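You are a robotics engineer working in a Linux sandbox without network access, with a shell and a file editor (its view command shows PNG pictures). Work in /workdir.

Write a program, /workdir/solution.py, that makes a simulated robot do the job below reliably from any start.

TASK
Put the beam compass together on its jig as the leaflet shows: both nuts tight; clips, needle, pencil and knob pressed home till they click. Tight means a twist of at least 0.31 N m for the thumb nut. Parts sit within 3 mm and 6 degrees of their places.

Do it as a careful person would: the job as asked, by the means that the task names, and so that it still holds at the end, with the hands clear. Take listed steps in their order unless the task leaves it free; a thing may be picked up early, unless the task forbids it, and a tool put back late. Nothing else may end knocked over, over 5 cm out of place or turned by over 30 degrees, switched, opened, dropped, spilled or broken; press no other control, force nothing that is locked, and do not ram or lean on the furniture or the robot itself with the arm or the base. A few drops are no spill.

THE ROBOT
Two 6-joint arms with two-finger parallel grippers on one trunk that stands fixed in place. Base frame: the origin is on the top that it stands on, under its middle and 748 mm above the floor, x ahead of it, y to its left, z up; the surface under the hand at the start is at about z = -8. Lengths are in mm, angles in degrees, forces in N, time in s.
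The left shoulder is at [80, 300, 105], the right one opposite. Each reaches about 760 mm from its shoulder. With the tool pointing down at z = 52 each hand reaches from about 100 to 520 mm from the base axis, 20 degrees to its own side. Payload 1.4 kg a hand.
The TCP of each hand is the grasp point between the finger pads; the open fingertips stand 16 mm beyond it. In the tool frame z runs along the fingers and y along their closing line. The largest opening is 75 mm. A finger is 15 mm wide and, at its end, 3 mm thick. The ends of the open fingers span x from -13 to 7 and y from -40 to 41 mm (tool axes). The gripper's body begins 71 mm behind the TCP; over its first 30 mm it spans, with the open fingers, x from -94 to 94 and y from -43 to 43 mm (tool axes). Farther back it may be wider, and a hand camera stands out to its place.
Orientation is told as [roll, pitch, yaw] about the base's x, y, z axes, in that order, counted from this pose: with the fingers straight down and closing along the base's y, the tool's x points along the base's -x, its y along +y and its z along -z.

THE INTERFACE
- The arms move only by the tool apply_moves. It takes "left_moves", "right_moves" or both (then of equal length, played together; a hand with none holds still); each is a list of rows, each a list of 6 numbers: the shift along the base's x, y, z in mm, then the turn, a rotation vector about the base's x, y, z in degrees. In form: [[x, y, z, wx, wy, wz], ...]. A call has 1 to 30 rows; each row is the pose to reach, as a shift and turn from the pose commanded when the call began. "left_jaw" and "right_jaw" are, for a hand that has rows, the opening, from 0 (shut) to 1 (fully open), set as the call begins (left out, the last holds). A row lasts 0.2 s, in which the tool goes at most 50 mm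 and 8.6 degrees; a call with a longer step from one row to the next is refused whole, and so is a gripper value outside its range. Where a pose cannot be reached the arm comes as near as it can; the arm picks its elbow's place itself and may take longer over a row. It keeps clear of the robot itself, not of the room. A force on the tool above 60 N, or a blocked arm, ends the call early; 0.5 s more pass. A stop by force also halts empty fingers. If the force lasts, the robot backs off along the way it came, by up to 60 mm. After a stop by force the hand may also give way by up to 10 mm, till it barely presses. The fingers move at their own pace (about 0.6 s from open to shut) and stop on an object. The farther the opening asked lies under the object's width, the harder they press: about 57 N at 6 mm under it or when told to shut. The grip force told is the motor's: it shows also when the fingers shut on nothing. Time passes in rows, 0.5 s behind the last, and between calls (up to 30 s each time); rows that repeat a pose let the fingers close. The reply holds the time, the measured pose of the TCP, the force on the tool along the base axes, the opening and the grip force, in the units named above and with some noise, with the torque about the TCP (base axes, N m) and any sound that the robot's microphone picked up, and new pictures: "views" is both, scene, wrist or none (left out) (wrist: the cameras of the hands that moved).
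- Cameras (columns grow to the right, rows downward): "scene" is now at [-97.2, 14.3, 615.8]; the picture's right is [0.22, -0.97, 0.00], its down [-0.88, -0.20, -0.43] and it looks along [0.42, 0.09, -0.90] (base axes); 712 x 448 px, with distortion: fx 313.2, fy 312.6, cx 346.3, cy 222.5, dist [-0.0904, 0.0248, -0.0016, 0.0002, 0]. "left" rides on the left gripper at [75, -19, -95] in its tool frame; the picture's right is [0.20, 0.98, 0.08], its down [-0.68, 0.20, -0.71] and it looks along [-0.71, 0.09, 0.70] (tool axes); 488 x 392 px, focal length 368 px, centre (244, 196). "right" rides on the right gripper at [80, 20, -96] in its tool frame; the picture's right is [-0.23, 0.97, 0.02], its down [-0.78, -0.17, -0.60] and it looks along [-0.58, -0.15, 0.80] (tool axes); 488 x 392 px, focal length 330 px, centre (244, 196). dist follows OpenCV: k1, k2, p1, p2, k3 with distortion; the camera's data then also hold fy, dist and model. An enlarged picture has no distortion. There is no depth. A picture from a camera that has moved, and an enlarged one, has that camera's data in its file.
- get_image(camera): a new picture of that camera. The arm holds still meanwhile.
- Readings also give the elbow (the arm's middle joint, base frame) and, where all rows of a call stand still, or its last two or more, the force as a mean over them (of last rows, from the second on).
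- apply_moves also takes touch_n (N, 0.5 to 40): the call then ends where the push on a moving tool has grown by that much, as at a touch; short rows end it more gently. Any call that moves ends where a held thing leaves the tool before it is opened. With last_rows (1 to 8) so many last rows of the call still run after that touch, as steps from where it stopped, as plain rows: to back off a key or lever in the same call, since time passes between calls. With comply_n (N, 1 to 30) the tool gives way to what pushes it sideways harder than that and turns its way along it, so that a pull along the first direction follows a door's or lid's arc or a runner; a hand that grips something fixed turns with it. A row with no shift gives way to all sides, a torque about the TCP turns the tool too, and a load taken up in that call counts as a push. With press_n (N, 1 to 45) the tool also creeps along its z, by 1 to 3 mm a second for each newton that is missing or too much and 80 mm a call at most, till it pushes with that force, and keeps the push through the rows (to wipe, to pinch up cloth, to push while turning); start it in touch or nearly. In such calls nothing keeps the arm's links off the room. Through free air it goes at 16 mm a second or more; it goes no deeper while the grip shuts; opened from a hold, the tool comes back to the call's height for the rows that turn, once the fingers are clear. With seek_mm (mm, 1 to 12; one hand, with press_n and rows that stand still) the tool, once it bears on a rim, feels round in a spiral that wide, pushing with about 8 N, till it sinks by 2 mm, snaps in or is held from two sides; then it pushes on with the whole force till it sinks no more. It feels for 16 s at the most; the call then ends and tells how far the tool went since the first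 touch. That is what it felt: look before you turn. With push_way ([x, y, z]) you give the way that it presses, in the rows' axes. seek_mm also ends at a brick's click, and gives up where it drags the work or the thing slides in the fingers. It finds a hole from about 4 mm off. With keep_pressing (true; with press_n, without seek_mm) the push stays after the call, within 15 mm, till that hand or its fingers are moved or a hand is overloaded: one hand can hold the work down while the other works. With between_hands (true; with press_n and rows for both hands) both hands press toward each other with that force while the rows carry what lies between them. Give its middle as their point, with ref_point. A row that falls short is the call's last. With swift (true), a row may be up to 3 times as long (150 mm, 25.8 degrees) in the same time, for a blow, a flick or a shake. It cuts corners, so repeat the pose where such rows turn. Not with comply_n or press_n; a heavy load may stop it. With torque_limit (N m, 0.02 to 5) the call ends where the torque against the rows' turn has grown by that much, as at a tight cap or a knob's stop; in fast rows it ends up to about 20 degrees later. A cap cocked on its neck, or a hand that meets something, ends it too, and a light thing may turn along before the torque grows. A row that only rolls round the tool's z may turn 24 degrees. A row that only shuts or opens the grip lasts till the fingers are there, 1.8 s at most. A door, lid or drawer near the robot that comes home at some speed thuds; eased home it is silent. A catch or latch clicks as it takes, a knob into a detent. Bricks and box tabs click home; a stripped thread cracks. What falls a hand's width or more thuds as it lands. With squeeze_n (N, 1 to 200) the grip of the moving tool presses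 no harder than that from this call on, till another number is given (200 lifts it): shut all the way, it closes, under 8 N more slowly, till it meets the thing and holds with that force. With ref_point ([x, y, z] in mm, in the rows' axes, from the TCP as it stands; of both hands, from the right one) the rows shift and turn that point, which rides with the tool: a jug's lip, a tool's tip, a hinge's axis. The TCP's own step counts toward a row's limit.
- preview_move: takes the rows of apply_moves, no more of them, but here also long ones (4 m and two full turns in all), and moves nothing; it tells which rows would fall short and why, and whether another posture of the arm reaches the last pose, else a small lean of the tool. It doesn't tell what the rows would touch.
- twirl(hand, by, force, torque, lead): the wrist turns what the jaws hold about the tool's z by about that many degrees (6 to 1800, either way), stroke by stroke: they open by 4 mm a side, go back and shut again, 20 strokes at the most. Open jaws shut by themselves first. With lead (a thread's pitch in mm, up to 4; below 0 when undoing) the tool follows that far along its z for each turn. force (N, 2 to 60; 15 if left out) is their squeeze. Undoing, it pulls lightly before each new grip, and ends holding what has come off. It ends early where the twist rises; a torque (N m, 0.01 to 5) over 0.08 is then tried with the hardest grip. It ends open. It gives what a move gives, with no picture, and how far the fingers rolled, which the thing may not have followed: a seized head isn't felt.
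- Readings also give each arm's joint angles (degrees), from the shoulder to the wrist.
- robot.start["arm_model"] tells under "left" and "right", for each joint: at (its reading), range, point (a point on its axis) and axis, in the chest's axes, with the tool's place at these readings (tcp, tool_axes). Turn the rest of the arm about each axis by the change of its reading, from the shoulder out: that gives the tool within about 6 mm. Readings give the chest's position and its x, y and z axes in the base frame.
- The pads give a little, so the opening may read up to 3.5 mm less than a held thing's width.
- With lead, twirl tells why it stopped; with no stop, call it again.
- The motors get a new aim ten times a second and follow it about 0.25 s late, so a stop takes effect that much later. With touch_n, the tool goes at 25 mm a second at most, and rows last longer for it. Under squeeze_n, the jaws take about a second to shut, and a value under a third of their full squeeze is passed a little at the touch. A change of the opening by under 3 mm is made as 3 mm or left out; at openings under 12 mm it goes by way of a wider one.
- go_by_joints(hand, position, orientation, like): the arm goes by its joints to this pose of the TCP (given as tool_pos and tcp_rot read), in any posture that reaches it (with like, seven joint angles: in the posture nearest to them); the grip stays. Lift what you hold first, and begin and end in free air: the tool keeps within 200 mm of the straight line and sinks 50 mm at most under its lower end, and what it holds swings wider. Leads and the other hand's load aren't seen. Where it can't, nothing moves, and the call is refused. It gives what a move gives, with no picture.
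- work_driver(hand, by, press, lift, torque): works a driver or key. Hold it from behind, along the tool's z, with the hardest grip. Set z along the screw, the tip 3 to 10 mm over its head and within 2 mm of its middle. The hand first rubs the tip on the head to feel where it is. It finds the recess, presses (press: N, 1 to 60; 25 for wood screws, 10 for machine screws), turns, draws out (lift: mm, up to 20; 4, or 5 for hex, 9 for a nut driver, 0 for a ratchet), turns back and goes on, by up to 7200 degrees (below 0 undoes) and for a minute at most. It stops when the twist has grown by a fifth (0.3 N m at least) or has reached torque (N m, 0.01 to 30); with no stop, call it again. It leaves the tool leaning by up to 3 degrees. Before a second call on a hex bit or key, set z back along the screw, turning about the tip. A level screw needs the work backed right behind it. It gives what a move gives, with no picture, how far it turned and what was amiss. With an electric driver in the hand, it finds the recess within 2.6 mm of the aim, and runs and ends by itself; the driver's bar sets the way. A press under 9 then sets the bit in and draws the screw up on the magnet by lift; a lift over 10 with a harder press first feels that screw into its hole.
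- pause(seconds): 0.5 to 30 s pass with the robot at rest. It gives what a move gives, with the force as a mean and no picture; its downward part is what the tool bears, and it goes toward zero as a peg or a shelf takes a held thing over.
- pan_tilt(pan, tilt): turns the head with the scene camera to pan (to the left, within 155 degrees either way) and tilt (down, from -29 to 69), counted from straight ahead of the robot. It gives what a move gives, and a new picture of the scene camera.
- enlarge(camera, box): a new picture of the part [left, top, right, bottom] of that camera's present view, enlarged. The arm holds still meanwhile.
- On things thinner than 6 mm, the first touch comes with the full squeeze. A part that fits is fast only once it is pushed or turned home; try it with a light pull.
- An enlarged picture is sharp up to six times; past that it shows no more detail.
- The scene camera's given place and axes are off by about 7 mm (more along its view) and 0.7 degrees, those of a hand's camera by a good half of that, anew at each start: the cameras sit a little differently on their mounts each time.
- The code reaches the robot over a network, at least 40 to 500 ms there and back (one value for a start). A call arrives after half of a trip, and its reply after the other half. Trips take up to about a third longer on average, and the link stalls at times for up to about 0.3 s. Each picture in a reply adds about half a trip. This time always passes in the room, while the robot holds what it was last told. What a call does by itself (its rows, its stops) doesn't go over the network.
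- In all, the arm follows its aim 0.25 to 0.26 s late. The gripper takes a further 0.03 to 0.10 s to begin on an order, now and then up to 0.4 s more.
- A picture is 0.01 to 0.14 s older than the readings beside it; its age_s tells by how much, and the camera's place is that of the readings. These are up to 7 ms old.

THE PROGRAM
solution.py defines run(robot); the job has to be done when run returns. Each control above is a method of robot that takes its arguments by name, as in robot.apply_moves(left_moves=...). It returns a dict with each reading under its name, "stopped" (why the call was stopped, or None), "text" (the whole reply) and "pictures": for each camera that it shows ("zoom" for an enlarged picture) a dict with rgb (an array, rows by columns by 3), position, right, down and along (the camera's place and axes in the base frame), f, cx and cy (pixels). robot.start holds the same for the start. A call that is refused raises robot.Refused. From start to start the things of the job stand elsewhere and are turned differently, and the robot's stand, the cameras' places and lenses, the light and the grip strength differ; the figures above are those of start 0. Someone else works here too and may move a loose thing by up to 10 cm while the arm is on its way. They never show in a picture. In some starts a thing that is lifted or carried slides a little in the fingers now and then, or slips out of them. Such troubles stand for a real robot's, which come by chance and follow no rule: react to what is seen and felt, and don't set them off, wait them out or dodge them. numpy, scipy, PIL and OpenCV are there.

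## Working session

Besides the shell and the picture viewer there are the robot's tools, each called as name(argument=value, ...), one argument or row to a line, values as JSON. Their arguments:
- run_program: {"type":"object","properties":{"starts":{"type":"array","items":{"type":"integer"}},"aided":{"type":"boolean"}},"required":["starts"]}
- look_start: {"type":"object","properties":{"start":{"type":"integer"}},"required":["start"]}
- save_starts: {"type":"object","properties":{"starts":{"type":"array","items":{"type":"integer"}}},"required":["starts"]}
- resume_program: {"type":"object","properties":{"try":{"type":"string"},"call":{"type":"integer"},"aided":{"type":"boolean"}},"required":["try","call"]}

Start 0 reads:
time_s: 0.0
left_tool_pos: [398.7, 293.1, 126.3]
left_tcp_rot: [-0.9, 0.4, 0.6]
left_wrist_force: [0.2, -0.3, -0.7]
left_moment: [-0.01, 0.03, 0.01]
left_opening: 75.0
left_gripper_force: 0.1
left_joint angles: [0.6, 25.4, 0.0, 73.1, 81.8, 89.1, 1.2]
left_elbow: [193.0, 299.0, 343.0]
right_tool_pos: [395.5, -293.4, 125.1]
right_tcp_rot: [0.9, 1.6, -0.4]
right_wrist_force: [0.5, 0.2, 1.0]
right_moment: [0.04, 0.0, 0.02]
right_opening: 75.0
right_gripper_force: 0.0
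right_joint angles: [0.6, 25.8, 0.0, 73.1, 82.7, 89.1, 1.0]
right_elbow: [195.2, -299.1, 343.3]
chest position: [-0.0, 0.2, 105.1]
chest axes: [[1.0, 0.0, 0.0], [0.0, 1.0, 0.0], [0.0, 0.0, 1.0]]
head pan, tilt: [12.9, 64.8]
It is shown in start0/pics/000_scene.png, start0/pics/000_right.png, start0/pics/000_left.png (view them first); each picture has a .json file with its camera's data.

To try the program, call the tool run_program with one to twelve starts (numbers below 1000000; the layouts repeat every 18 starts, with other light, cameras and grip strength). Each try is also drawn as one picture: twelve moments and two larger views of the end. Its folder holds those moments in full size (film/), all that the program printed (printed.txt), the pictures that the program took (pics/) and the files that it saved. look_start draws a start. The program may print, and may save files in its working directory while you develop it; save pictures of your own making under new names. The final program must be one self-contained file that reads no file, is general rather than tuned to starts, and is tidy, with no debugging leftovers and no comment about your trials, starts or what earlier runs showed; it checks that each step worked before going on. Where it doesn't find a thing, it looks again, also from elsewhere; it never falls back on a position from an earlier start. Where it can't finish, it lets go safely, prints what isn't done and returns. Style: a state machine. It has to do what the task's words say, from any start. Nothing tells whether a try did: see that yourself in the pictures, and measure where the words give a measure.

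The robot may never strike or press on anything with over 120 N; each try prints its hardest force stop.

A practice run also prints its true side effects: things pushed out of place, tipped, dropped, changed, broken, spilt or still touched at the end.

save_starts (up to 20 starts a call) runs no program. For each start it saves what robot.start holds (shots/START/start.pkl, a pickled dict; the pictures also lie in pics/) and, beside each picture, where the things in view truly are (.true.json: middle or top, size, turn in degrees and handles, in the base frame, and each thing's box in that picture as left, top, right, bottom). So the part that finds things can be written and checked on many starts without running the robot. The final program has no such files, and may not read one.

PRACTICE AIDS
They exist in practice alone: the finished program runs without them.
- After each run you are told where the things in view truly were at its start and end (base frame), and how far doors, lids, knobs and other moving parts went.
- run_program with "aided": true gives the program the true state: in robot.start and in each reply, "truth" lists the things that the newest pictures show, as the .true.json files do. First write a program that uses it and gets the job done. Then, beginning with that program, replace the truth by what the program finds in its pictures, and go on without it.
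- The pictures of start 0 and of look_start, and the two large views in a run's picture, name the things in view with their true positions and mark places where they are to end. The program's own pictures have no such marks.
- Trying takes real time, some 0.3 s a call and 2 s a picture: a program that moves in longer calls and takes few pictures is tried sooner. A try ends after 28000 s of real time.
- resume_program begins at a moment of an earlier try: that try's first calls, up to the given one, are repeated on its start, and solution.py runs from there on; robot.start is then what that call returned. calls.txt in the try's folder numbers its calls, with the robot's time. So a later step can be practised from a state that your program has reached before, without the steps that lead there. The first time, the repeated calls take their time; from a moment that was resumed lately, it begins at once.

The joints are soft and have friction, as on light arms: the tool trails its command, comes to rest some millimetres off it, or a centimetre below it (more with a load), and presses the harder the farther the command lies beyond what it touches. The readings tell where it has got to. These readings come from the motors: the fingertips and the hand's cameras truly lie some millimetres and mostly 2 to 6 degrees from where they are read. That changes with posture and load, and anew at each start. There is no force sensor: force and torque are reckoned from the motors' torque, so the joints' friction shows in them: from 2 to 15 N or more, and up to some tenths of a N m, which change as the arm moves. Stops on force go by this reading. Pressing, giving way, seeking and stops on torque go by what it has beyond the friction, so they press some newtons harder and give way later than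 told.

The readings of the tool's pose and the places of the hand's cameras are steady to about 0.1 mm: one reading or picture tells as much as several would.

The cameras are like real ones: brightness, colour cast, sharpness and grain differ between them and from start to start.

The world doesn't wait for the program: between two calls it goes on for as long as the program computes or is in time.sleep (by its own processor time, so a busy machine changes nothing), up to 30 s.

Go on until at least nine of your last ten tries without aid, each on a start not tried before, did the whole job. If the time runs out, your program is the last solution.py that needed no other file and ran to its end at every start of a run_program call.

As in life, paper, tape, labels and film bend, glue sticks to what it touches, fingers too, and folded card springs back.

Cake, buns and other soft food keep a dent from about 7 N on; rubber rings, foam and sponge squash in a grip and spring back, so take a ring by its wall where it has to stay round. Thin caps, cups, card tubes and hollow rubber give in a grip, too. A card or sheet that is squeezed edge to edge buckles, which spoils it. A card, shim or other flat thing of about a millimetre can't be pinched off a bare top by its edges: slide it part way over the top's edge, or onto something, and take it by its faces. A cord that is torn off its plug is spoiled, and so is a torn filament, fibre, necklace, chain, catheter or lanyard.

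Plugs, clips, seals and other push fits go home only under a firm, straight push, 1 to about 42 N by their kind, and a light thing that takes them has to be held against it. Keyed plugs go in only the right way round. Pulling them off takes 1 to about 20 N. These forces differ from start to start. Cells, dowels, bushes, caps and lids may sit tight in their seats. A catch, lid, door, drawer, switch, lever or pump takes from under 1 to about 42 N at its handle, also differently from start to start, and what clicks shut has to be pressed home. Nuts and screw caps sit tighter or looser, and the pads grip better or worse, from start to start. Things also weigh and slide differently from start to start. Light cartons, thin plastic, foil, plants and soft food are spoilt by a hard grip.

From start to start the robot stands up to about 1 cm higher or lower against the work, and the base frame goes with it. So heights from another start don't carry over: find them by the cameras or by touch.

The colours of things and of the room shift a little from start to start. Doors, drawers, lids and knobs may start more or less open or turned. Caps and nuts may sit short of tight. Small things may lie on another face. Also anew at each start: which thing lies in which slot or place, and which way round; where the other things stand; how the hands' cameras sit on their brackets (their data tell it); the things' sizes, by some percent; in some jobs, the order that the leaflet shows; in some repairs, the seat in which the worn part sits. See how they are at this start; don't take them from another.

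```bash
cd /workdir; ls -laR . | head -50; cat start0/pics/*.json; nproc; free -g; python3 -c "import cv2, scipy, numpy; print(cv2.__version__, scipy.__version__, numpy.__version__)"
```

```text
.:
total 16
drwxr-xr-x  4 agent agent 4096 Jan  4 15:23 .
drwxr-xr-x 22 root  root  4096 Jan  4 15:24 ..
drwxr-xr-x  2 agent agent 4096 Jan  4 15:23 pics
drwxr-xr-x  3 agent agent 4096 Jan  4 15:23 start0

./pics:
total 8
drwxr-xr-x 2 agent agent 4096 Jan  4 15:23 .
drwxr-xr-x 4 agent agent 4096 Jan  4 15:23 ..

./start0:
total 12
drwxr-xr-x 3 agent agent 4096 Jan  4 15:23 .
drwxr-xr-x 4 agent agent 4096 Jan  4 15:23 ..
drwxr-xr-x 2 agent agent 4096 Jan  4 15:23 pics

./start0/pics:
total 868
drwxr-xr-x 2 agent agent   4096 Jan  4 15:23 .
drwxr-xr-x 3 agent agent   4096 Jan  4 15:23 ..
-rw-r--r-- 1 agent agent    196 Jan  1  1970 000_left.json
-rw-r--r-- 1 agent agent 272809 Jan  1  1970 000_left.png
-rw-r--r-- 1 agent agent    197 Jan  1  1970 000_right.json
-rw-r--r-- 1 agent agent 196532 Jan  1  1970 000_right.png
-rw-r--r-- 1 agent agent    273 Jan  1  1970 000_scene.json
-rw-r--r-- 1 agent agent 395452 Jan  1  1970 000_scene.png
{"position": [325.0, 274.6, 221.9], "right": [-0.2147, 0.9718, -0.0985], "down": [0.6823, 0.2214, 0.6968], "along": [0.6989, 0.0824, -0.7104], "f": 367.9, "cx": 244.0, "cy": 196.0, "age_s": 0.094}{"position": [318.6, -273.4, 222.8], "right": [0.2342, 0.9721, -0.016], "down": [0.8005, -0.1834, 0.5706], "along": [0.5517, -0.1464, -0.8211], "f": 330.2, "cx": 244.0, "cy": 196.0, "age_s": 0.086}{"position": [-97.2, 14.3, 615.8], "right": [0.2227, -0.9749, 0.0], "down": [-0.8819, -0.2015, -0.4262], "along": [0.4155, 0.0949, -0.9046], "f": 313.2, "cx": 346.3, "cy": 222.5, "fy": 312.6, "dist": [-0.0904, 0.0248, -0.0016, 0.0002, 0], "model": "radial", "age_s":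 0.069}2
               total        used        free      shared  buff/cache   available
Mem:               3           0           3           0           0           3
Swap:              0           0           0
4.12.0 1.16.1 2.3.5
```

View /workdir/start0/pics/000_scene.png

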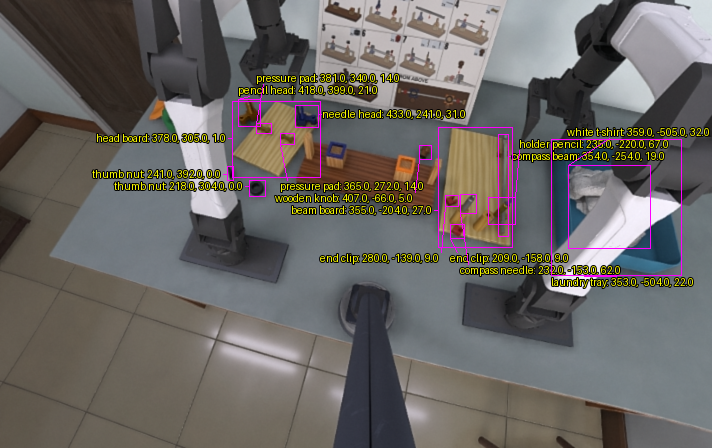

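View /workdir/start0/pics/000_right.png

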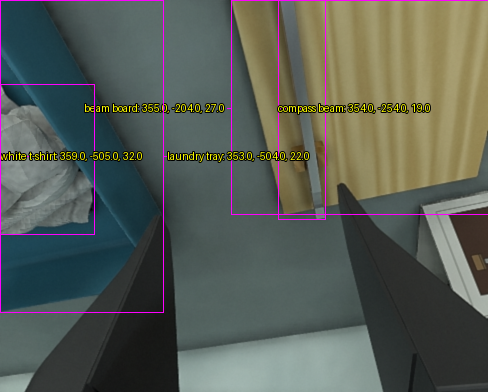

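View /workdir/start0/pics/000_left.png

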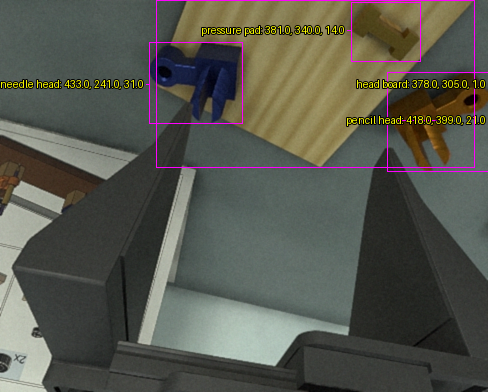

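save_starts(
  starts=[0,1,2,3,4,5,6,7,8,9,10,11,12,13,14,15,16,17],
)

```text
shots/0: start.pkl, pics/000_scene.true.json, pics/000_right.true.json, pics/000_left.true.json
shots/1: start.pkl, pics/000_scene.true.json, pics/000_right.true.json, pics/000_left.true.json
shots/2: start.pkl, pics/000_scene.true.json, pics/000_right.true.json, pics/000_left.true.json
shots/3: start.pkl, pics/000_scene.true.json, pics/000_right.true.json, pics/000_left.true.json
shots/4: start.pkl, pics/000_scene.true.json, pics/000_right.true.json, pics/000_left.true.json
shots/5: start.pkl, pics/000_scene.true.json, pics/000_right.true.json, pics/000_left.true.json
shots/6: start.pkl, pics/000_scene.true.json, pics/000_right.true.json, pics/000_left.true.json
shots/7: start.pkl, pics/000_scene.true.json, pics/000_right.true.json, pics/000_left.true.json
shots/8: start.pkl, pics/000_scene.true.json, pics/000_right.true.json, pics/000_left.true.json
shots/9: start.pkl, pics/000_scene.true.json, pics/000_right.true.json, pics/000_left.true.json
shots/10: start.pkl, pics/000_scene.true.json, pics/000_right.true.json, pics/000_left.true.json
shots/11: start.pkl, pics/000_scene.true.json, pics/000_right.true.json, pics/000_left.true.json
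shots/12: start.pkl, pics/000_scene.true.json, pics/000_right.true.json, pics/000_left.true.json
shots/13: start.pkl, pics/000_scene.true.json, pics/000_right.true.json, pics/000_left.true.json
shots/14: start.pkl, pics/000_scene.true.json, pics/000_right.true.json, pics/000_left.true.json
shots/15: start.pkl, pics/000_scene.true.json, pics/000_right.true.json, pics/000_left.true.json
shots/16: start.pkl, pics/000_scene.true.json, pics/000_right.true.json, pics/000_left.true.json
shots/17: start.pkl, pics/000_scene.true.json, pics/000_right.true.json, pics/000_left.true.json
```

```bash
cd /workdir; cat > solution.py <<'EOF'
import numpy as np, pickle
from PIL import Image
def run(robot):
    s=robot.start
    print({k:(v if k not in('pictures',) else None) for k,v in s.items()})
    r=robot.pan_tilt(pan=0,tilt=45)
    print(r['text'])
    for b in ([240,100,480,260],[280,100,400,180],[280,160,400,240],[340,100,460,180],[340,160,460,240]):
        r=robot.enlarge(camera='scene',box=b)
        print(r['text'], r['pictures']['zoom']['rgb'].shape)
EOF
```

```text
(no output)
```

run_program(
  starts=[0],
  aided=true,
)

```text
start 0: the program ran to its end; ended at 2 s after 6 calls; force stops 0; side effects: none; picture: runs/002_start0/film.png
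truly, at the start (base frame, mm): needle head middle [433.0, 241.0, 31.0], turned 9.0 degrees; pencil head middle [418.0, 399.0, 21.0], turned -126.0 degrees; compass beam middle [354.0, -254.0, 19.0], turned 179.0 degrees; pressure pad middle [381.0, 340.0, 14.0], turned -104.0 degrees; pressure pad middle [365.0, 272.0, 14.0], turned -104.0 degrees; thumb nut middle [241.0, 392.0, 0.0], turned -175.0 degrees; end clip middle [209.0, -158.0, 9.0], turned 161.0 degrees; thumb nut middle [218.0, 304.0, 0.0], turned 68.0 degrees; end clip middle [280.0, -139.0, 9.0], turned 130.0 degrees; compass needle middle [232.0, -153.0, 62.0], turned -91.0 degrees; holder pencil middle [235.0, -220.0, 67.0], turned -2.0 degrees; wooden knob middle [407.0, -66.0, 5.0], turned 167.0 degrees; head board middle [378.0, 305.0, 1.0], turned -104.0 degrees; beam board middle [355.0, -204.0, 27.0], turned -91.0 degrees; white t-shirt middle [359.0, -505.0, 32.0], its own corners (two of the hem, then the upper outer ends) [[360.0, -443.0, -2.0], [363.0, -506.0, -2.0], [264.0, -542.0, -2.0], [438.0, -458.0, -2.0]], the middle of its top edge [354.0, -595.0, 0.0], 19% lying open; laundry tray middle [353.0, -504.0, 22.0], turned -91.0 degrees
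truly, at the end (base frame, mm): needle head middle [433.0, 241.0, 31.0], turned 9.0 degrees; pencil head middle [418.0, 399.0, 21.0], turned -126.0 degrees; compass beam middle [354.0, -254.0, 19.0], turned 179.0 degrees; pressure pad middle [381.0, 340.0, 14.0], turned -104.0 degrees; pressure pad middle [365.0, 272.0, 14.0], turned -104.0 degrees; thumb nut middle [241.0, 392.0, 0.0], turned -175.0 degrees; end clip middle [209.0, -158.0, 9.0], turned 161.0 degrees; thumb nut middle [218.0, 304.0, 0.0], turned 68.0 degrees; end clip middle [280.0, -139.0, 9.0], turned 130.0 degrees; compass needle middle [232.0, -153.0, 62.0], turned -91.0 degrees; holder pencil middle [235.0, -220.0, 67.0], turned -2.0 degrees; wooden knob middle [407.0, -66.0, 5.0], turned 167.0 degrees; head board middle [378.0, 305.0, 1.0], turned -104.0 degrees; beam board middle [355.0, -204.0, 27.0], turned -91.0 degrees; white t-shirt middle [359.0, -505.0, 32.0], its own corners (two of the hem, then the upper outer ends) [[360.0, -443.0, -2.0], [363.0, -506.0, -2.0], [264.0, -542.0, -2.0], [438.0, -458.0, -2.0]], the middle of its top edge [354.0, -595.0, 0.0], 19% lying open; laundry tray middle [353.0, -504.0, 22.0], turned -91.0 degrees
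.0], 'size': [234.0, 292.0, 59.0], 'yaw': -91.0, 'tilt': 0, 'foot_top_z': [-8.0, 52.0]}], 'pictures': None, 'arm_model': {'left': {'at': [0.58, 25.43, 0.0, 73.13, 81.85, 89.13, 1.16], 'range': [[-148.0, 173.0], [-88.0, 118.0], [0.0, 0.0], [2.0, 175.0], [-88.0, 88.0], [2.0, 178.0], [-118.0, 118.0]], 'point': [[60.0, 300.0, -40.9], [80.0, 299.8, 0.0], [80.0, 299.8, 0.0], [193.4, 298.6, 238.4], [444.6, 296.1, 261.3], [483.5, 295.7, 187.0], [443.8, 295.6, 152.0]], 'axis': [[0.0, 0.0, -1.0], [0.01, 1.0, 0.0], [0.0, 0.0, 0.0], [0.01, 1.0, 0.0], [0.01, 1.0, 0.0], [0.9999, -0.01, -0.0072], [0.0074, 0.0151, 0.9999]], 'slides': [False, False, False, False, False, False, False], 'tcp': [398.8, 293.2, 21.3], 'tool_axes': [[-0.9999, -0.0103, 0.0076], [-0.0104, 0.9998, -0.0151], [-0.0074, -0.0151, -0.9999]]}, 'right': {'at': [0.56, 25.84, 0.0, 73.05, 82.7, 89.12, 0.98], 'range': [[-148.0, 173.0], [-88.0, 118.0], [0.0, 0.0], [2.0, 175.0], [-88.0, 88.0], [2.0, 178.0], [-118.0, 118.0]], 'point': [[60.0, -300.0, -40.9], [80.0, -299.8, 0.0], [80.0, -299.8, 0.0], [195.1, -298.7, 237.6], [446.4, -296.2, 259.0], [483.8, -295.9, 184.0], [443.4, -295.7, 149.8]], 'axis': [[0.0, 0.0, 1.0], [-0.0097, 1.0, 0.0], [0.0, 0.0, 0.0], [-0.0097, 1.0, 0.0], [-0.0097, 1.0, 0.0], [-0.9996, -0.0097, 0.0277], [-0.0279, 0.0151, -0.9995]], 'slides': [False, False, False, False, False, False, False], 'tcp': [395.7, -293.4, 20.1], 'tool_axes': [[-0.9996, 0.0074, 0.028], [0.0078, 0.9999, 0.0149], [-0.0279, 0.0151, -0.9995]]}}}
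time_s: 1.3
left_tool_pos: [398.8, 292.7, 126.3]
left_tcp_rot: [-0.9, 0.4, 0.5]
left_wrist_force: [-0.1, 0.4, -0.1]
left_moment: [0.0, 0.0, -0.01]
left_opening: 75.0
left_gripper_force: 0.0
left_joint angles: [0.6, 25.4, 0.0, 73.1, 81.8, 89.1, 1.2]
left_elbow: [193.0, 299.0, 343.0]
right_tool_pos: [395.5, -293.1, 125.1]
right_tcp_rot: [0.9, 1.6, -0.4]
right_wrist_force: [0.2, 0.3, 0.0]
right_moment: [-0.02, 0.01, -0.04]
right_opening: 75.0
right_gripper_force: 0.0
right_joint angles: [0.6, 25.8, 0.0, 73.0, 82.7, 89.1, 1.0]
right_elbow: [195.2, -299.1, 343.3]
chest position: [-0.0, 0.2, 105.1]
chest axes: [[1.0, 0.0, 0.0], [0.0, 1.0, 0.0], [0.0, 0.0, 1.0]]
head pan, tilt: [0.0, 44.9]
2.73 times; it has an f, cx and cy of its own (449, 712, 3)
5.47 times; it has an f, cx and cy of its own (449, 712, 3)
5.57 times; it has an f, cx and cy of its own (449, 712, 3)
5.42 times; it has an f, cx and cy of its own (449, 712, 3)
5.53 times; it has an f, cx and cy of its own (449, 712, 3)
```

```bash
cd /workdir; ls -R runs/002_start0; head -c 6000 runs/002_start0/printed.txt; echo; cat shots/0/pics/000_scene.true.json
```

```text
runs/002_start0:
calls.txt
film
film.png
pics
printed.txt
solution.py

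runs/002_start0/film:
00_0s.png
01_0s.png
02_0s.png
03_1s.png
04_1s.png
05_1s.png
06_1s.png
07_1s.png
08_1s.png
09_2s.png
10_2s.png
11_2s.png

runs/002_start0/pics:
000_left.json
000_left.png
000_right.json
000_right.png
000_scene.json
000_scene.png
001_scene.json
001_scene.png
002_zoom.json
002_zoom.png
003_zoom.json
003_zoom.png
004_zoom.json
004_zoom.png
005_zoom.json
005_zoom.png
006_zoom.json
006_zoom.png
{'stopped': None, 'text': 'time_s: 0.0\nleft_tool_pos: [398.7, 293.1, 126.3]\nleft_tcp_rot: [-0.9, 0.4, 0.6]\nleft_wrist_force: [0.2, -0.3, -0.7]\nleft_moment: [-0.01, 0.03, 0.01]\nleft_opening: 75.0\nleft_gripper_force: 0.1\nleft_joint angles: [0.6, 25.4, 0.0, 73.1, 81.8, 89.1, 1.2]\nleft_elbow: [193.0, 299.0, 343.0]\nright_tool_pos: [395.5, -293.4, 125.1]\nright_tcp_rot: [0.9, 1.6, -0.4]\nright_wrist_force: [0.5, 0.2, 1.0]\nright_moment: [0.04, 0.0, 0.02]\nright_opening: 75.0\nright_gripper_force: 0.0\nright_joint angles: [0.6, 25.8, 0.0, 73.1, 82.7, 89.1, 1.0]\nright_elbow: [195.2, -299.1, 343.3]\nchest position: [-0.0, 0.2, 105.1]\nchest axes: [[1.0, 0.0, 0.0], [0.0, 1.0, 0.0], [0.0, 0.0, 1.0]]\nhead pan, tilt: [12.9, 64.8]', 'time_s': 0.0, 'left_tool_pos': [398.7, 293.1, 126.3], 'left_tcp_rot': [-0.9, 0.4, 0.6], 'left_wrist_force': [0.2, -0.3, -0.7], 'left_moment': [-0.01, 0.03, 0.01], 'left_opening': 75.0, 'left_gripper_force': 0.1, 'left_joint angles': [0.6, 25.4, 0.0, 73.1, 81.8, 89.1, 1.2], 'left_elbow': [193.0, 299.0, 343.0], 'right_tool_pos': [395.5, -293.4, 125.1], 'right_tcp_rot': [0.9, 1.6, -0.4], 'right_wrist_force': [0.5, 0.2, 1.0], 'right_moment': [0.04, 0.0, 0.02], 'right_opening': 75.0, 'right_gripper_force': 0.0, 'right_joint angles': [0.6, 25.8, 0.0, 73.1, 82.7, 89.1, 1.0], 'right_elbow': [195.2, -299.1, 343.3], 'chest position': [-0.0, 0.2, 105.1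], 'chest axes': [[1.0, 0.0, 0.0], [0.0, 1.0, 0.0], [0.0, 0.0, 1.0]], 'head pan, tilt': [12.9, 64.8], 'truth': [{'name': 'needle head', 'centre': [433.0, 241.0, 31.0], 'size': [25.0, 54.0, 58.0], 'yaw': 9.0, 'tilt': 0, 'foot_top_z': [2.0, 59.0]}, {'name': 'pencil head', 'centre': [418.0, 399.0, 21.0], 'size': [25.0, 54.0, 58.0], 'yaw': -126.0, 'tilt': 0, 'foot_top_z': [-8.0, 50.0]}, {'name': 'compass beam', 'centre': [354.0, -254.0, 19.0], 'size': [273.0, 6.0, 17.0], 'yaw': 179.0, 'tilt': 0, 'foot_top_z': [10.0, 27.0]}, {'name': 'pressure pad', 'centre': [381.0, 340.0, 14.0], 'size': [34.0, 15.0, 8.0], 'yaw': -104.0, 'tilt': 0, 'foot_top_z': [10.0, 18.0]}, {'name': 'pressure pad', 'centre': [365.0, 272.0, 14.0], 'size': [34.0, 15.0, 8.0], 'yaw': -104.0, 'tilt': 0, 'foot_top_z': [10.0, 18.0]}, {'name': 'thumb nut', 'centre': [241.0, 392.0, 0.0], 'size': [34.0, 34.0, 15.0], 'yaw': -175.0, 'tilt': 0, 'foot_top_z': [-8.0, 7.0]}, {'name': 'end clip', 'centre': [209.0, -158.0, 9.0], 'size': [15.0, 17.0, 21.0], 'yaw': 161.0, 'tilt': 90, 'foot_top_z': [2.0, 17.0]}, {'name': 'thumb nut', 'centre': [218.0, 304.0, 0.0], 'size': [34.0, 34.0, 15.0], 'yaw': 68.0, 'tilt': 0, 'foot_top_z': [-8.0, 7.0]}, {'name': 'end clip', 'centre': [280.0, -139.0, 9.0], 'size': [15.0, 17.0, 21.0], 'yaw': 130.0, 'tilt': 90, 'foot_top_z': [2.0, 17.0]}, {'name': 'compass needle', 'centre': [232.0, -153.0, 62.0], 'size': [13.0, 13.0, 114.0], 'yaw': -91.0, 'tilt': 0, 'foot_top_z': [5.0, 119.0]}, {'name': 'holder pencil', 'centre': [235.0, -220.0, 67.0], 'size': [13.0, 13.0, 125.0], 'yaw': -2.0, 'tilt': 2, 'foot_top_z': [5.0, 130.0]}, {'name': 'wooden knob', 'centre': [407.0, -66.0, 5.0], 'size': [25.0, 25.0, 31.0], 'yaw': 167.0, 'tilt': 79, 'foot_top_z': [-11.0, 20.0]}, {'name': 'head board', 'centre': [378.0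, 305.0, 1.0], 'size': [139.0, 202.0, 18.0], 'yaw': -104.0, 'tilt': 0, 'foot_top_z': [-8.0, 10.0]}, {'name': 'beam board', 'centre': [355.0, -204.0, 27.0], 'size': [157.0, 299.0, 68.0], 'yaw': -91.0, 'tilt': 0, 'foot_top_z': [-8.0, 61.0]}, {'name': 'white t-shirt', 'centre': [359.0, -505.0, 32.0], 'corners': [[252.0, -499.0, 1.0], [316.0, -601.0, 8.0], [456.0, -475.0, 3.0], [390.0, -410.0, 35.0]], 'top_z': 120.0, 'own_corners': [[360.0, -443.0, -2.0], [363.0, -506.0, -2.0], [264.0, -542.0, -2.0], [438.0, -458.0, -2.0]], 'lies_open': 0.19, 'neck': [354.0, -595.0, 0.0]}, {'name': 'laundry tray', 'centre': [353.0, -504.0, 22.0], 'size': [234.0, 292.0, 59.0], 'yaw': -91.0, 'tilt': 0, 'foot_top_z': [-8.0, 52.0]}], 'pictures': None, 'arm_model': {'left': {'at': [0.58, 25.43, 0.0, 73.13, 81.85, 89.13, 1.16], 'range': [[-148.0, 173.0], [-88.0, 118.0], [0.0, 0.0], [2.0, 175.0], [-88.0, 88.0], [2.0, 178.0], [-118.0, 118.0]], 'point': [[60.0, 300.0, -40.9], [80.0, 299.8, 0.0], [80.0, 299.8, 0.0], [193.4, 298.6, 238.4], [444.6, 296.1, 261.3], [483.5, 295.7, 187.0], [443.8, 295.6, 152.0]], 'axis': [[0.0, 0.0, -1.0], [0.01, 1.0, 0.0], [0.0, 0.0, 0.0], [0.01, 1.0, 0.0], [0.01, 1.0, 0.0], [0.9999, -0.01, -0.0072], [0.0074, 0.0151, 0.9999]], 'slides': [False, False, False, False, False, False, False], 'tcp': [398.8, 293.2, 21.3], 'tool_axes': [[-0.9999, -0.0103, 0.0076], [-0.0104, 0.9998, -0.0151], [-0.0074, -0.0151, -0.9999]]}, 'right': {'at': [0.56, 25.84, 0.0, 73.05, 82.7, 89.12, 0.98], 'range': [[-148.0, 173.0], [-88.0, 118.0], [0.0, 0.0], [2.0, 175.0], [-88.0, 88.0], [2.0, 178.0], [-118.0, 118.0]], 'point': [[60.0, -300.0, -40.9], [80.0, -299.8, 0.0], [80.0, -299.8, 0.0], [195.1, -298.7, 237.6], [446.4, -296.2, 259.0], [483.8, -295.9, 184.0], [443.4, -295.7, 149.8]], 'axis': [[0.0,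 0.0, 1.0], [-0.0097, 1.0, 0.0], [0.0, 0.0, 0.0], [-0.0097, 1.0, 0.0], [-0.0097, 1.0, 0.0], [-0.9996, -0.0097, 0.0277], [-0.0279, 0.0151, -0.9995]], 'slides': [False, False, False, False, False, False, False], 'tcp': [395.7, -293.4, 20.1], 'tool_axes': [[-0.9996, 0.0074, 0.028], [0.0078, 0.9999, 0.0149], [-0.0279, 0.0151, -0.9995]]}}}
time_s: 1.3
left_tool_pos: [398.8, 292.7, 126.3]
left_tcp_rot: [-0.9, 0.4, 0.5]
left_wrist_force: [-0.1, 0.4, -0.1]
left_moment: [0.0, 0.0, -0.01]
left_opening: 75.0
left_gripper_force: 0.0
left_joint angles: [0.6, 25.4, 0.0, 73.1, 81.8, 89.1, 1.2]
left_elbow: [193.0, 299.0, 343.0]
right_tool_pos: [395.5, -293.1, 125.1]
right_tcp_rot: [0.9, 1.6, -0.4]
right_wrist_force: [0.2, 0.3, 0.0]
right_moment: [-0.02, 0.01, -0.04]
right_opening: 75.0
right_gripper_force: 0.0
right_joint angles: [0.6, 25.8, 0.0, 73.0, 82.7, 89.1, 1.0]
right_elbow: [195.2, -299.1, 343.3]
chest position: [-0.0, 0.2, 105.1]
chest axes: [[1.0, 0.0, 0.0], [0.0, 1.0, 0.0], [0.0, 0.0, 1.0]]
head 
{"time_s": 0.0, "things": [{"name": "needle head", "centre": [433.0, 241.0, 31.0], "size": [25.0, 54.0, 58.0], "yaw": 9.0, "tilt": 0, "foot_top_z": [2.0, 59.0], "box": [295, 105, 318, 127]}, {"name": "pencil head", "centre": [418.0, 399.0, 21.0], "size": [25.0, 54.0, 58.0], "yaw": -126.0, "tilt": 0, "foot_top_z": [-8.0, 50.0], "box": [238, 99, 260, 126]}, {"name": "compass beam", "centre": [354.0, -254.0, 19.0], "size": [273.0, 6.0, 17.0], "yaw": 179.0, "tilt": 0, "foot_top_z": [10.0, 27.0], "box": [498, 134, 508, 236]}, {"name": "pressure pad", "centre": [381.0, 340.0, 14.0], "size": [34.0, 15.0, 8.0], "yaw": -104.0, "tilt": 0, "foot_top_z": [10.0, 18.0], "box": [256, 123, 271, 133]}, {"name": "pressure pad", "centre": [365.0, 272.0, 14.0], "size": [34.0, 15.0, 8.0], "yaw": -104.0,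 "tilt": 0, "foot_top_z": [10.0, 18.0], "box": [280, 133, 294, 144]}, {"name": "thumb nut", "centre": [241.0, 392.0, 0.0], "size": [34.0, 34.0, 15.0], "yaw": -175.0, "tilt": 0, "foot_top_z": [-8.0, 7.0], "box": [227, 166, 233, 180]}, {"name": "end clip", "centre": [209.0, -158.0, 9.0], "size": [15.0, 17.0, 21.0], "yaw": 161.0, "tilt": 90, "foot_top_z": [2.0, 17.0], "box": [450, 224, 464, 238]}, {"name": "thumb nut", "centre": [218.0, 304.0, 0.0], "size": [34.0, 34.0, 15.0], "yaw": 68.0, "tilt": 0, "foot_top_z": [-8.0, 7.0], "box": [249, 180, 265, 196]}, {"name": "end clip", "centre": [280.0, -139.0, 9.0], "size": [15.0, 17.0, 21.0], "yaw": 130.0, "tilt": 90, "foot_top_z": [2.0, 17.0], "box": [445, 195, 458, 206]}, {"name": "compass needle", "centre": [232.0, -153.0, 62.0], "size": [13.0, 13.0, 114.0], "yaw": -91.0, "tilt": 0, "foot_top_z": [5.0, 119.0], "box": [460, 194, 476, 213]}, {"name": "holder pencil", "centre": [235.0, -220.0, 67.0], "size": [13.0, 13.0, 125.0], "yaw": -2.0, "tilt": 2, "foot_top_z": [5.0, 130.0], "box": [488, 197, 515, 224]}, {"name": "wooden knob", "centre": [407.0, -66.0, 5.0], "size": [25.0, 25.0, 31.0], "yaw": 167.0, "tilt": 79, "foot_top_z": [-11.0, 20.0], "box": [419, 145, 431, 159]}, {"name": "head board", "centre": [378.0, 305.0, 1.0], "size": [139.0, 202.0, 18.0], "yaw": -104.0, "tilt": 0, "foot_top_z": [-8.0, 10.0], "box": [232, 101, 320, 177]}, {"name": "beam board", "centre": [355.0, -204.0, 27.0], "size": [157.0, 299.0, 68.0], "yaw": -91.0, "tilt": 0, "foot_top_z": [-8.0, 61.0], "box": [438, 127, 512, 247]}, {"name": "white t-shirt", "centre": [359.0, -505.0, 32.0], "corners": [[252.0, -499.0, 1.0], [316.0, -601.0, 8.0], [456.0, -475.0, 3.0], [390.0, -410.0, 35.0]], "top_z": 120.0, "own_corners": [[360.0, -443.0, -2.0], [363.0, -506.0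, -2.0], [264.0, -542.0, -2.0], [438.0, -458.0, -2.0]], "lies_open": 0.19, "neck": [354.0, -595.0, 0.0], "box": [568, 165, 650, 248]}, {"name": "laundry tray", "centre": [353.0, -504.0, 22.0], "size": [234.0, 292.0, 59.0], "yaw": -91.0, "tilt": 0, "foot_top_z": [-8.0, 52.0], "box": [551, 139, 681, 275]}]}
```

View /workdir/runs/002_start0/film.png

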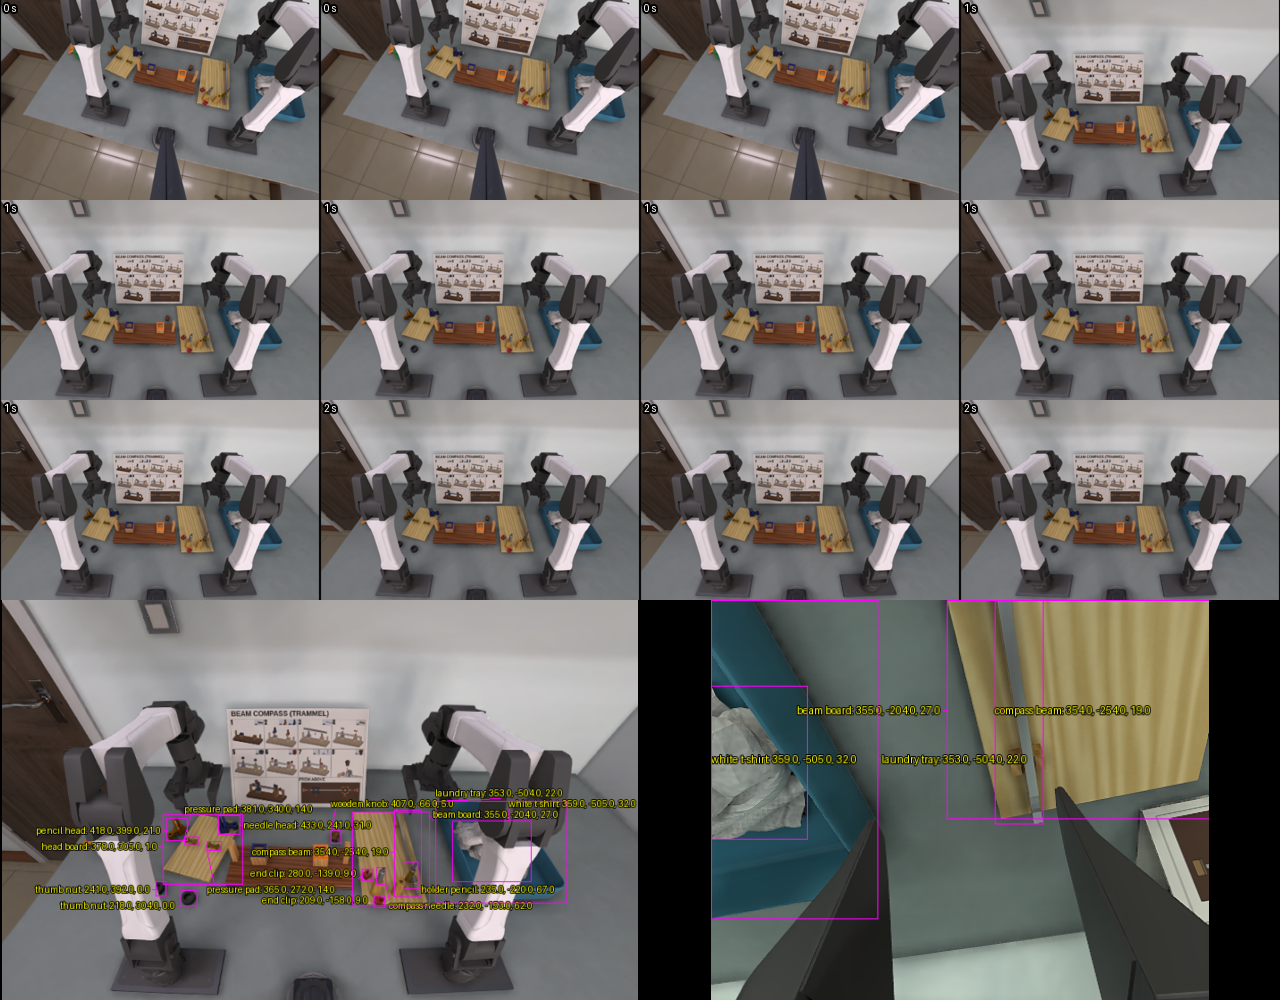

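View /workdir/runs/002_start0/pics/002_zoom.png

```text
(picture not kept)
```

View /workdir/runs/002_start0/pics/004_zoom.png

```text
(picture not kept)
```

```bash
cd /workdir; cat > solution.py <<'EOF'
import numpy as np, pickle
from PIL import Image
def run(robot):
    r=robot.pan_tilt(pan=0,tilt=45)
    ims=[]
    for cy in (147,178,212):
        row=[]
        for cx in (281,316,351,386):
            r=robot.enlarge(camera='scene',box=[cx-21,cy-17,cx+21,cy+17])
            print(r['text'], r['pictures']['zoom']['rgb'].shape)
    for b in ([180,230,280,310],[245,250,330,330],[320,250,400,330],[385,230,470,290],[385,285,490,350],[160,300,260,350]):
        r=robot.enlarge(camera='scene',box=b)
        print(r['text'], r['pictures']['zoom']['rgb'].shape)
EOF
```

```text
(no output)
```

run_program(
  starts=[0],
  aided=true,
)

```text
start 0: the program ran to its end; ended at 4 s after 19 calls; force stops 0; side effects: none; picture: runs/003_start0/film.png
truly, at the start (base frame, mm): needle head middle [433.0, 241.0, 31.0], turned 9.0 degrees; pencil head middle [418.0, 399.0, 21.0], turned -126.0 degrees; compass beam middle [354.0, -254.0, 19.0], turned 179.0 degrees; pressure pad middle [381.0, 340.0, 14.0], turned -104.0 degrees; pressure pad middle [365.0, 272.0, 14.0], turned -104.0 degrees; thumb nut middle [241.0, 392.0, 0.0], turned -175.0 degrees; end clip middle [209.0, -158.0, 9.0], turned 161.0 degrees; thumb nut middle [218.0, 304.0, 0.0], turned 68.0 degrees; end clip middle [280.0, -139.0, 9.0], turned 130.0 degrees; compass needle middle [232.0, -153.0, 62.0], turned -91.0 degrees; holder pencil middle [235.0, -220.0, 67.0], turned -2.0 degrees; wooden knob middle [407.0, -66.0, 5.0], turned 167.0 degrees; head board middle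 [378.0, 305.0, 1.0], turned -104.0 degrees; beam board middle [355.0, -204.0, 27.0], turned -91.0 degrees; white t-shirt middle [359.0, -505.0, 32.0], its own corners (two of the hem, then the upper outer ends) [[360.0, -443.0, -2.0], [363.0, -506.0, -2.0], [264.0, -542.0, -2.0], [438.0, -458.0, -2.0]], the middle of its top edge [354.0, -595.0, 0.0], 19% lying open; laundry tray middle [353.0, -504.0, 22.0], turned -91.0 degrees
truly, at the end (base frame, mm): needle head middle [433.0, 241.0, 31.0], turned 9.0 degrees; pencil head middle [418.0, 399.0, 21.0], turned -126.0 degrees; compass beam middle [354.0, -254.0, 19.0], turned 179.0 degrees; pressure pad middle [381.0, 340.0, 14.0], turned -104.0 degrees; pressure pad middle [365.0, 272.0, 14.0], turned -104.0 degrees; thumb nut middle [241.0, 392.0, 0.0], turned -175.0 degrees; end clip middle [209.0, -158.0, 9.0], turned 161.0 degrees; thumb nut middle [218.0, 304.0, 0.0], turned 68.0 degrees; end clip middle [280.0, -139.0, 9.0], turned 130.0 degrees; compass needle middle [232.0, -153.0, 62.0], turned -91.0 degrees; holder pencil middle [235.0, -220.0, 67.0], turned -2.0 degrees; wooden knob middle [407.0, -66.0, 5.0], turned 167.0 degrees; head board middle [378.0, 305.0, 1.0], turned -104.0 degrees; beam board middle [355.0, -204.0, 27.0], turned -91.0 degrees; white t-shirt middle [359.0, -505.0, 32.0], its own corners (two of the hem, then the upper outer ends) [[360.0, -443.0, -2.0], [363.0, -506.0, -2.0], [264.0, -542.0, -2.0], [438.0, -458.0, -2.0]], the middle of its top edge [354.0, -595.0, 0.0], 19% lying open; laundry tray middle [353.0, -504.0, 22.0], turned -91.0 degrees
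12.82 times; it has an f, cx and cy of its own (449, 712, 3)
12.92 times; it has an f, cx and cy of its own (449, 712, 3)
12.99 times; it has an f, cx and cy of its own (449, 712, 3)
12.89 times; it has an f, cx and cy of its own (449, 712, 3)
12.99 times; it has an f, cx and cy of its own (449, 712, 3)
13.09 times; it has an f, cx and cy of its own (449, 712, 3)
13.13 times; it has an f, cx and cy of its own (449, 712, 3)
13.06 times; it has an f, cx and cy of its own (449, 712, 3)
13.09 times; it has an f, cx and cy of its own (449, 712, 3)
13.16 times; it has an f, cx and cy of its own (449, 712, 3)
13.16 times; it has an f, cx and cy of its own (449, 712, 3)
13.16 times; it has an f, cx and cy of its own (449, 712, 3)
5.40 times; it has an f, cx and cy of its own (449, 712, 3)
5.44 times; it has an f, cx and cy of its own (449, 712, 3)
5.50 times; it has an f, cx and cy of its own (449, 712, 3)
7.30 times; it has an f, cx and cy of its own (449, 712, 3)
6.47 times; it has an f, cx and cy of its own (449, 712, 3)
6.61 times; it has an f, cx and cy of its own (449, 712, 3)
```

```bash
cd /workdir; mkdir -p tools tmp; cat > tools/mont.py <<'EOF'
import sys
from PIL import Image, ImageDraw
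import os
def mont(files,out,cols=2,scale=1.0,label=True):
    ims=[Image.open(f).convert('RGB') for f in files]
    ims=[i.resize((int(i.width*scale),int(i.height*scale)),Image.LANCZOS) for i in ims]
    w=max(i.width for i in ims);h=max(i.height for i in ims)
    rows=(len(ims)+cols-1)//cols
    M=Image.new('RGB',(w*cols,h*rows))
    d=ImageDraw.Draw(M)
    for k,i in enumerate(ims):
        M.paste(i,((k%cols)*w,(k//cols)*h))
        if label: d.text(((k%cols)*w+2,(k//cols)*h+2),'/'.join(files[k].split('/')[-3:]).replace('/pics',''),fill=(255,255,0))
    M.save(out)
if __name__=='__main__':
    mont(sys.argv[4:],sys.argv[1],int(sys.argv[2]),float(sys.argv[3]))
EOF
P=runs/003_start0/pics; python3 tools/mont.py tmp/a.png 2 1 $P/00[2-5]_zoom.png;python3 tools/mont.py tmp/b.png 2 1 $P/00[6-9]_zoom.png;python3 tools/mont.py tmp/c.png 2 1 $P/01[0-3]_zoom.png;python3 tools/mont.py tmp/d.png 2 1 $P/01[4-9]_zoom.png
```

```text
(no output)
```

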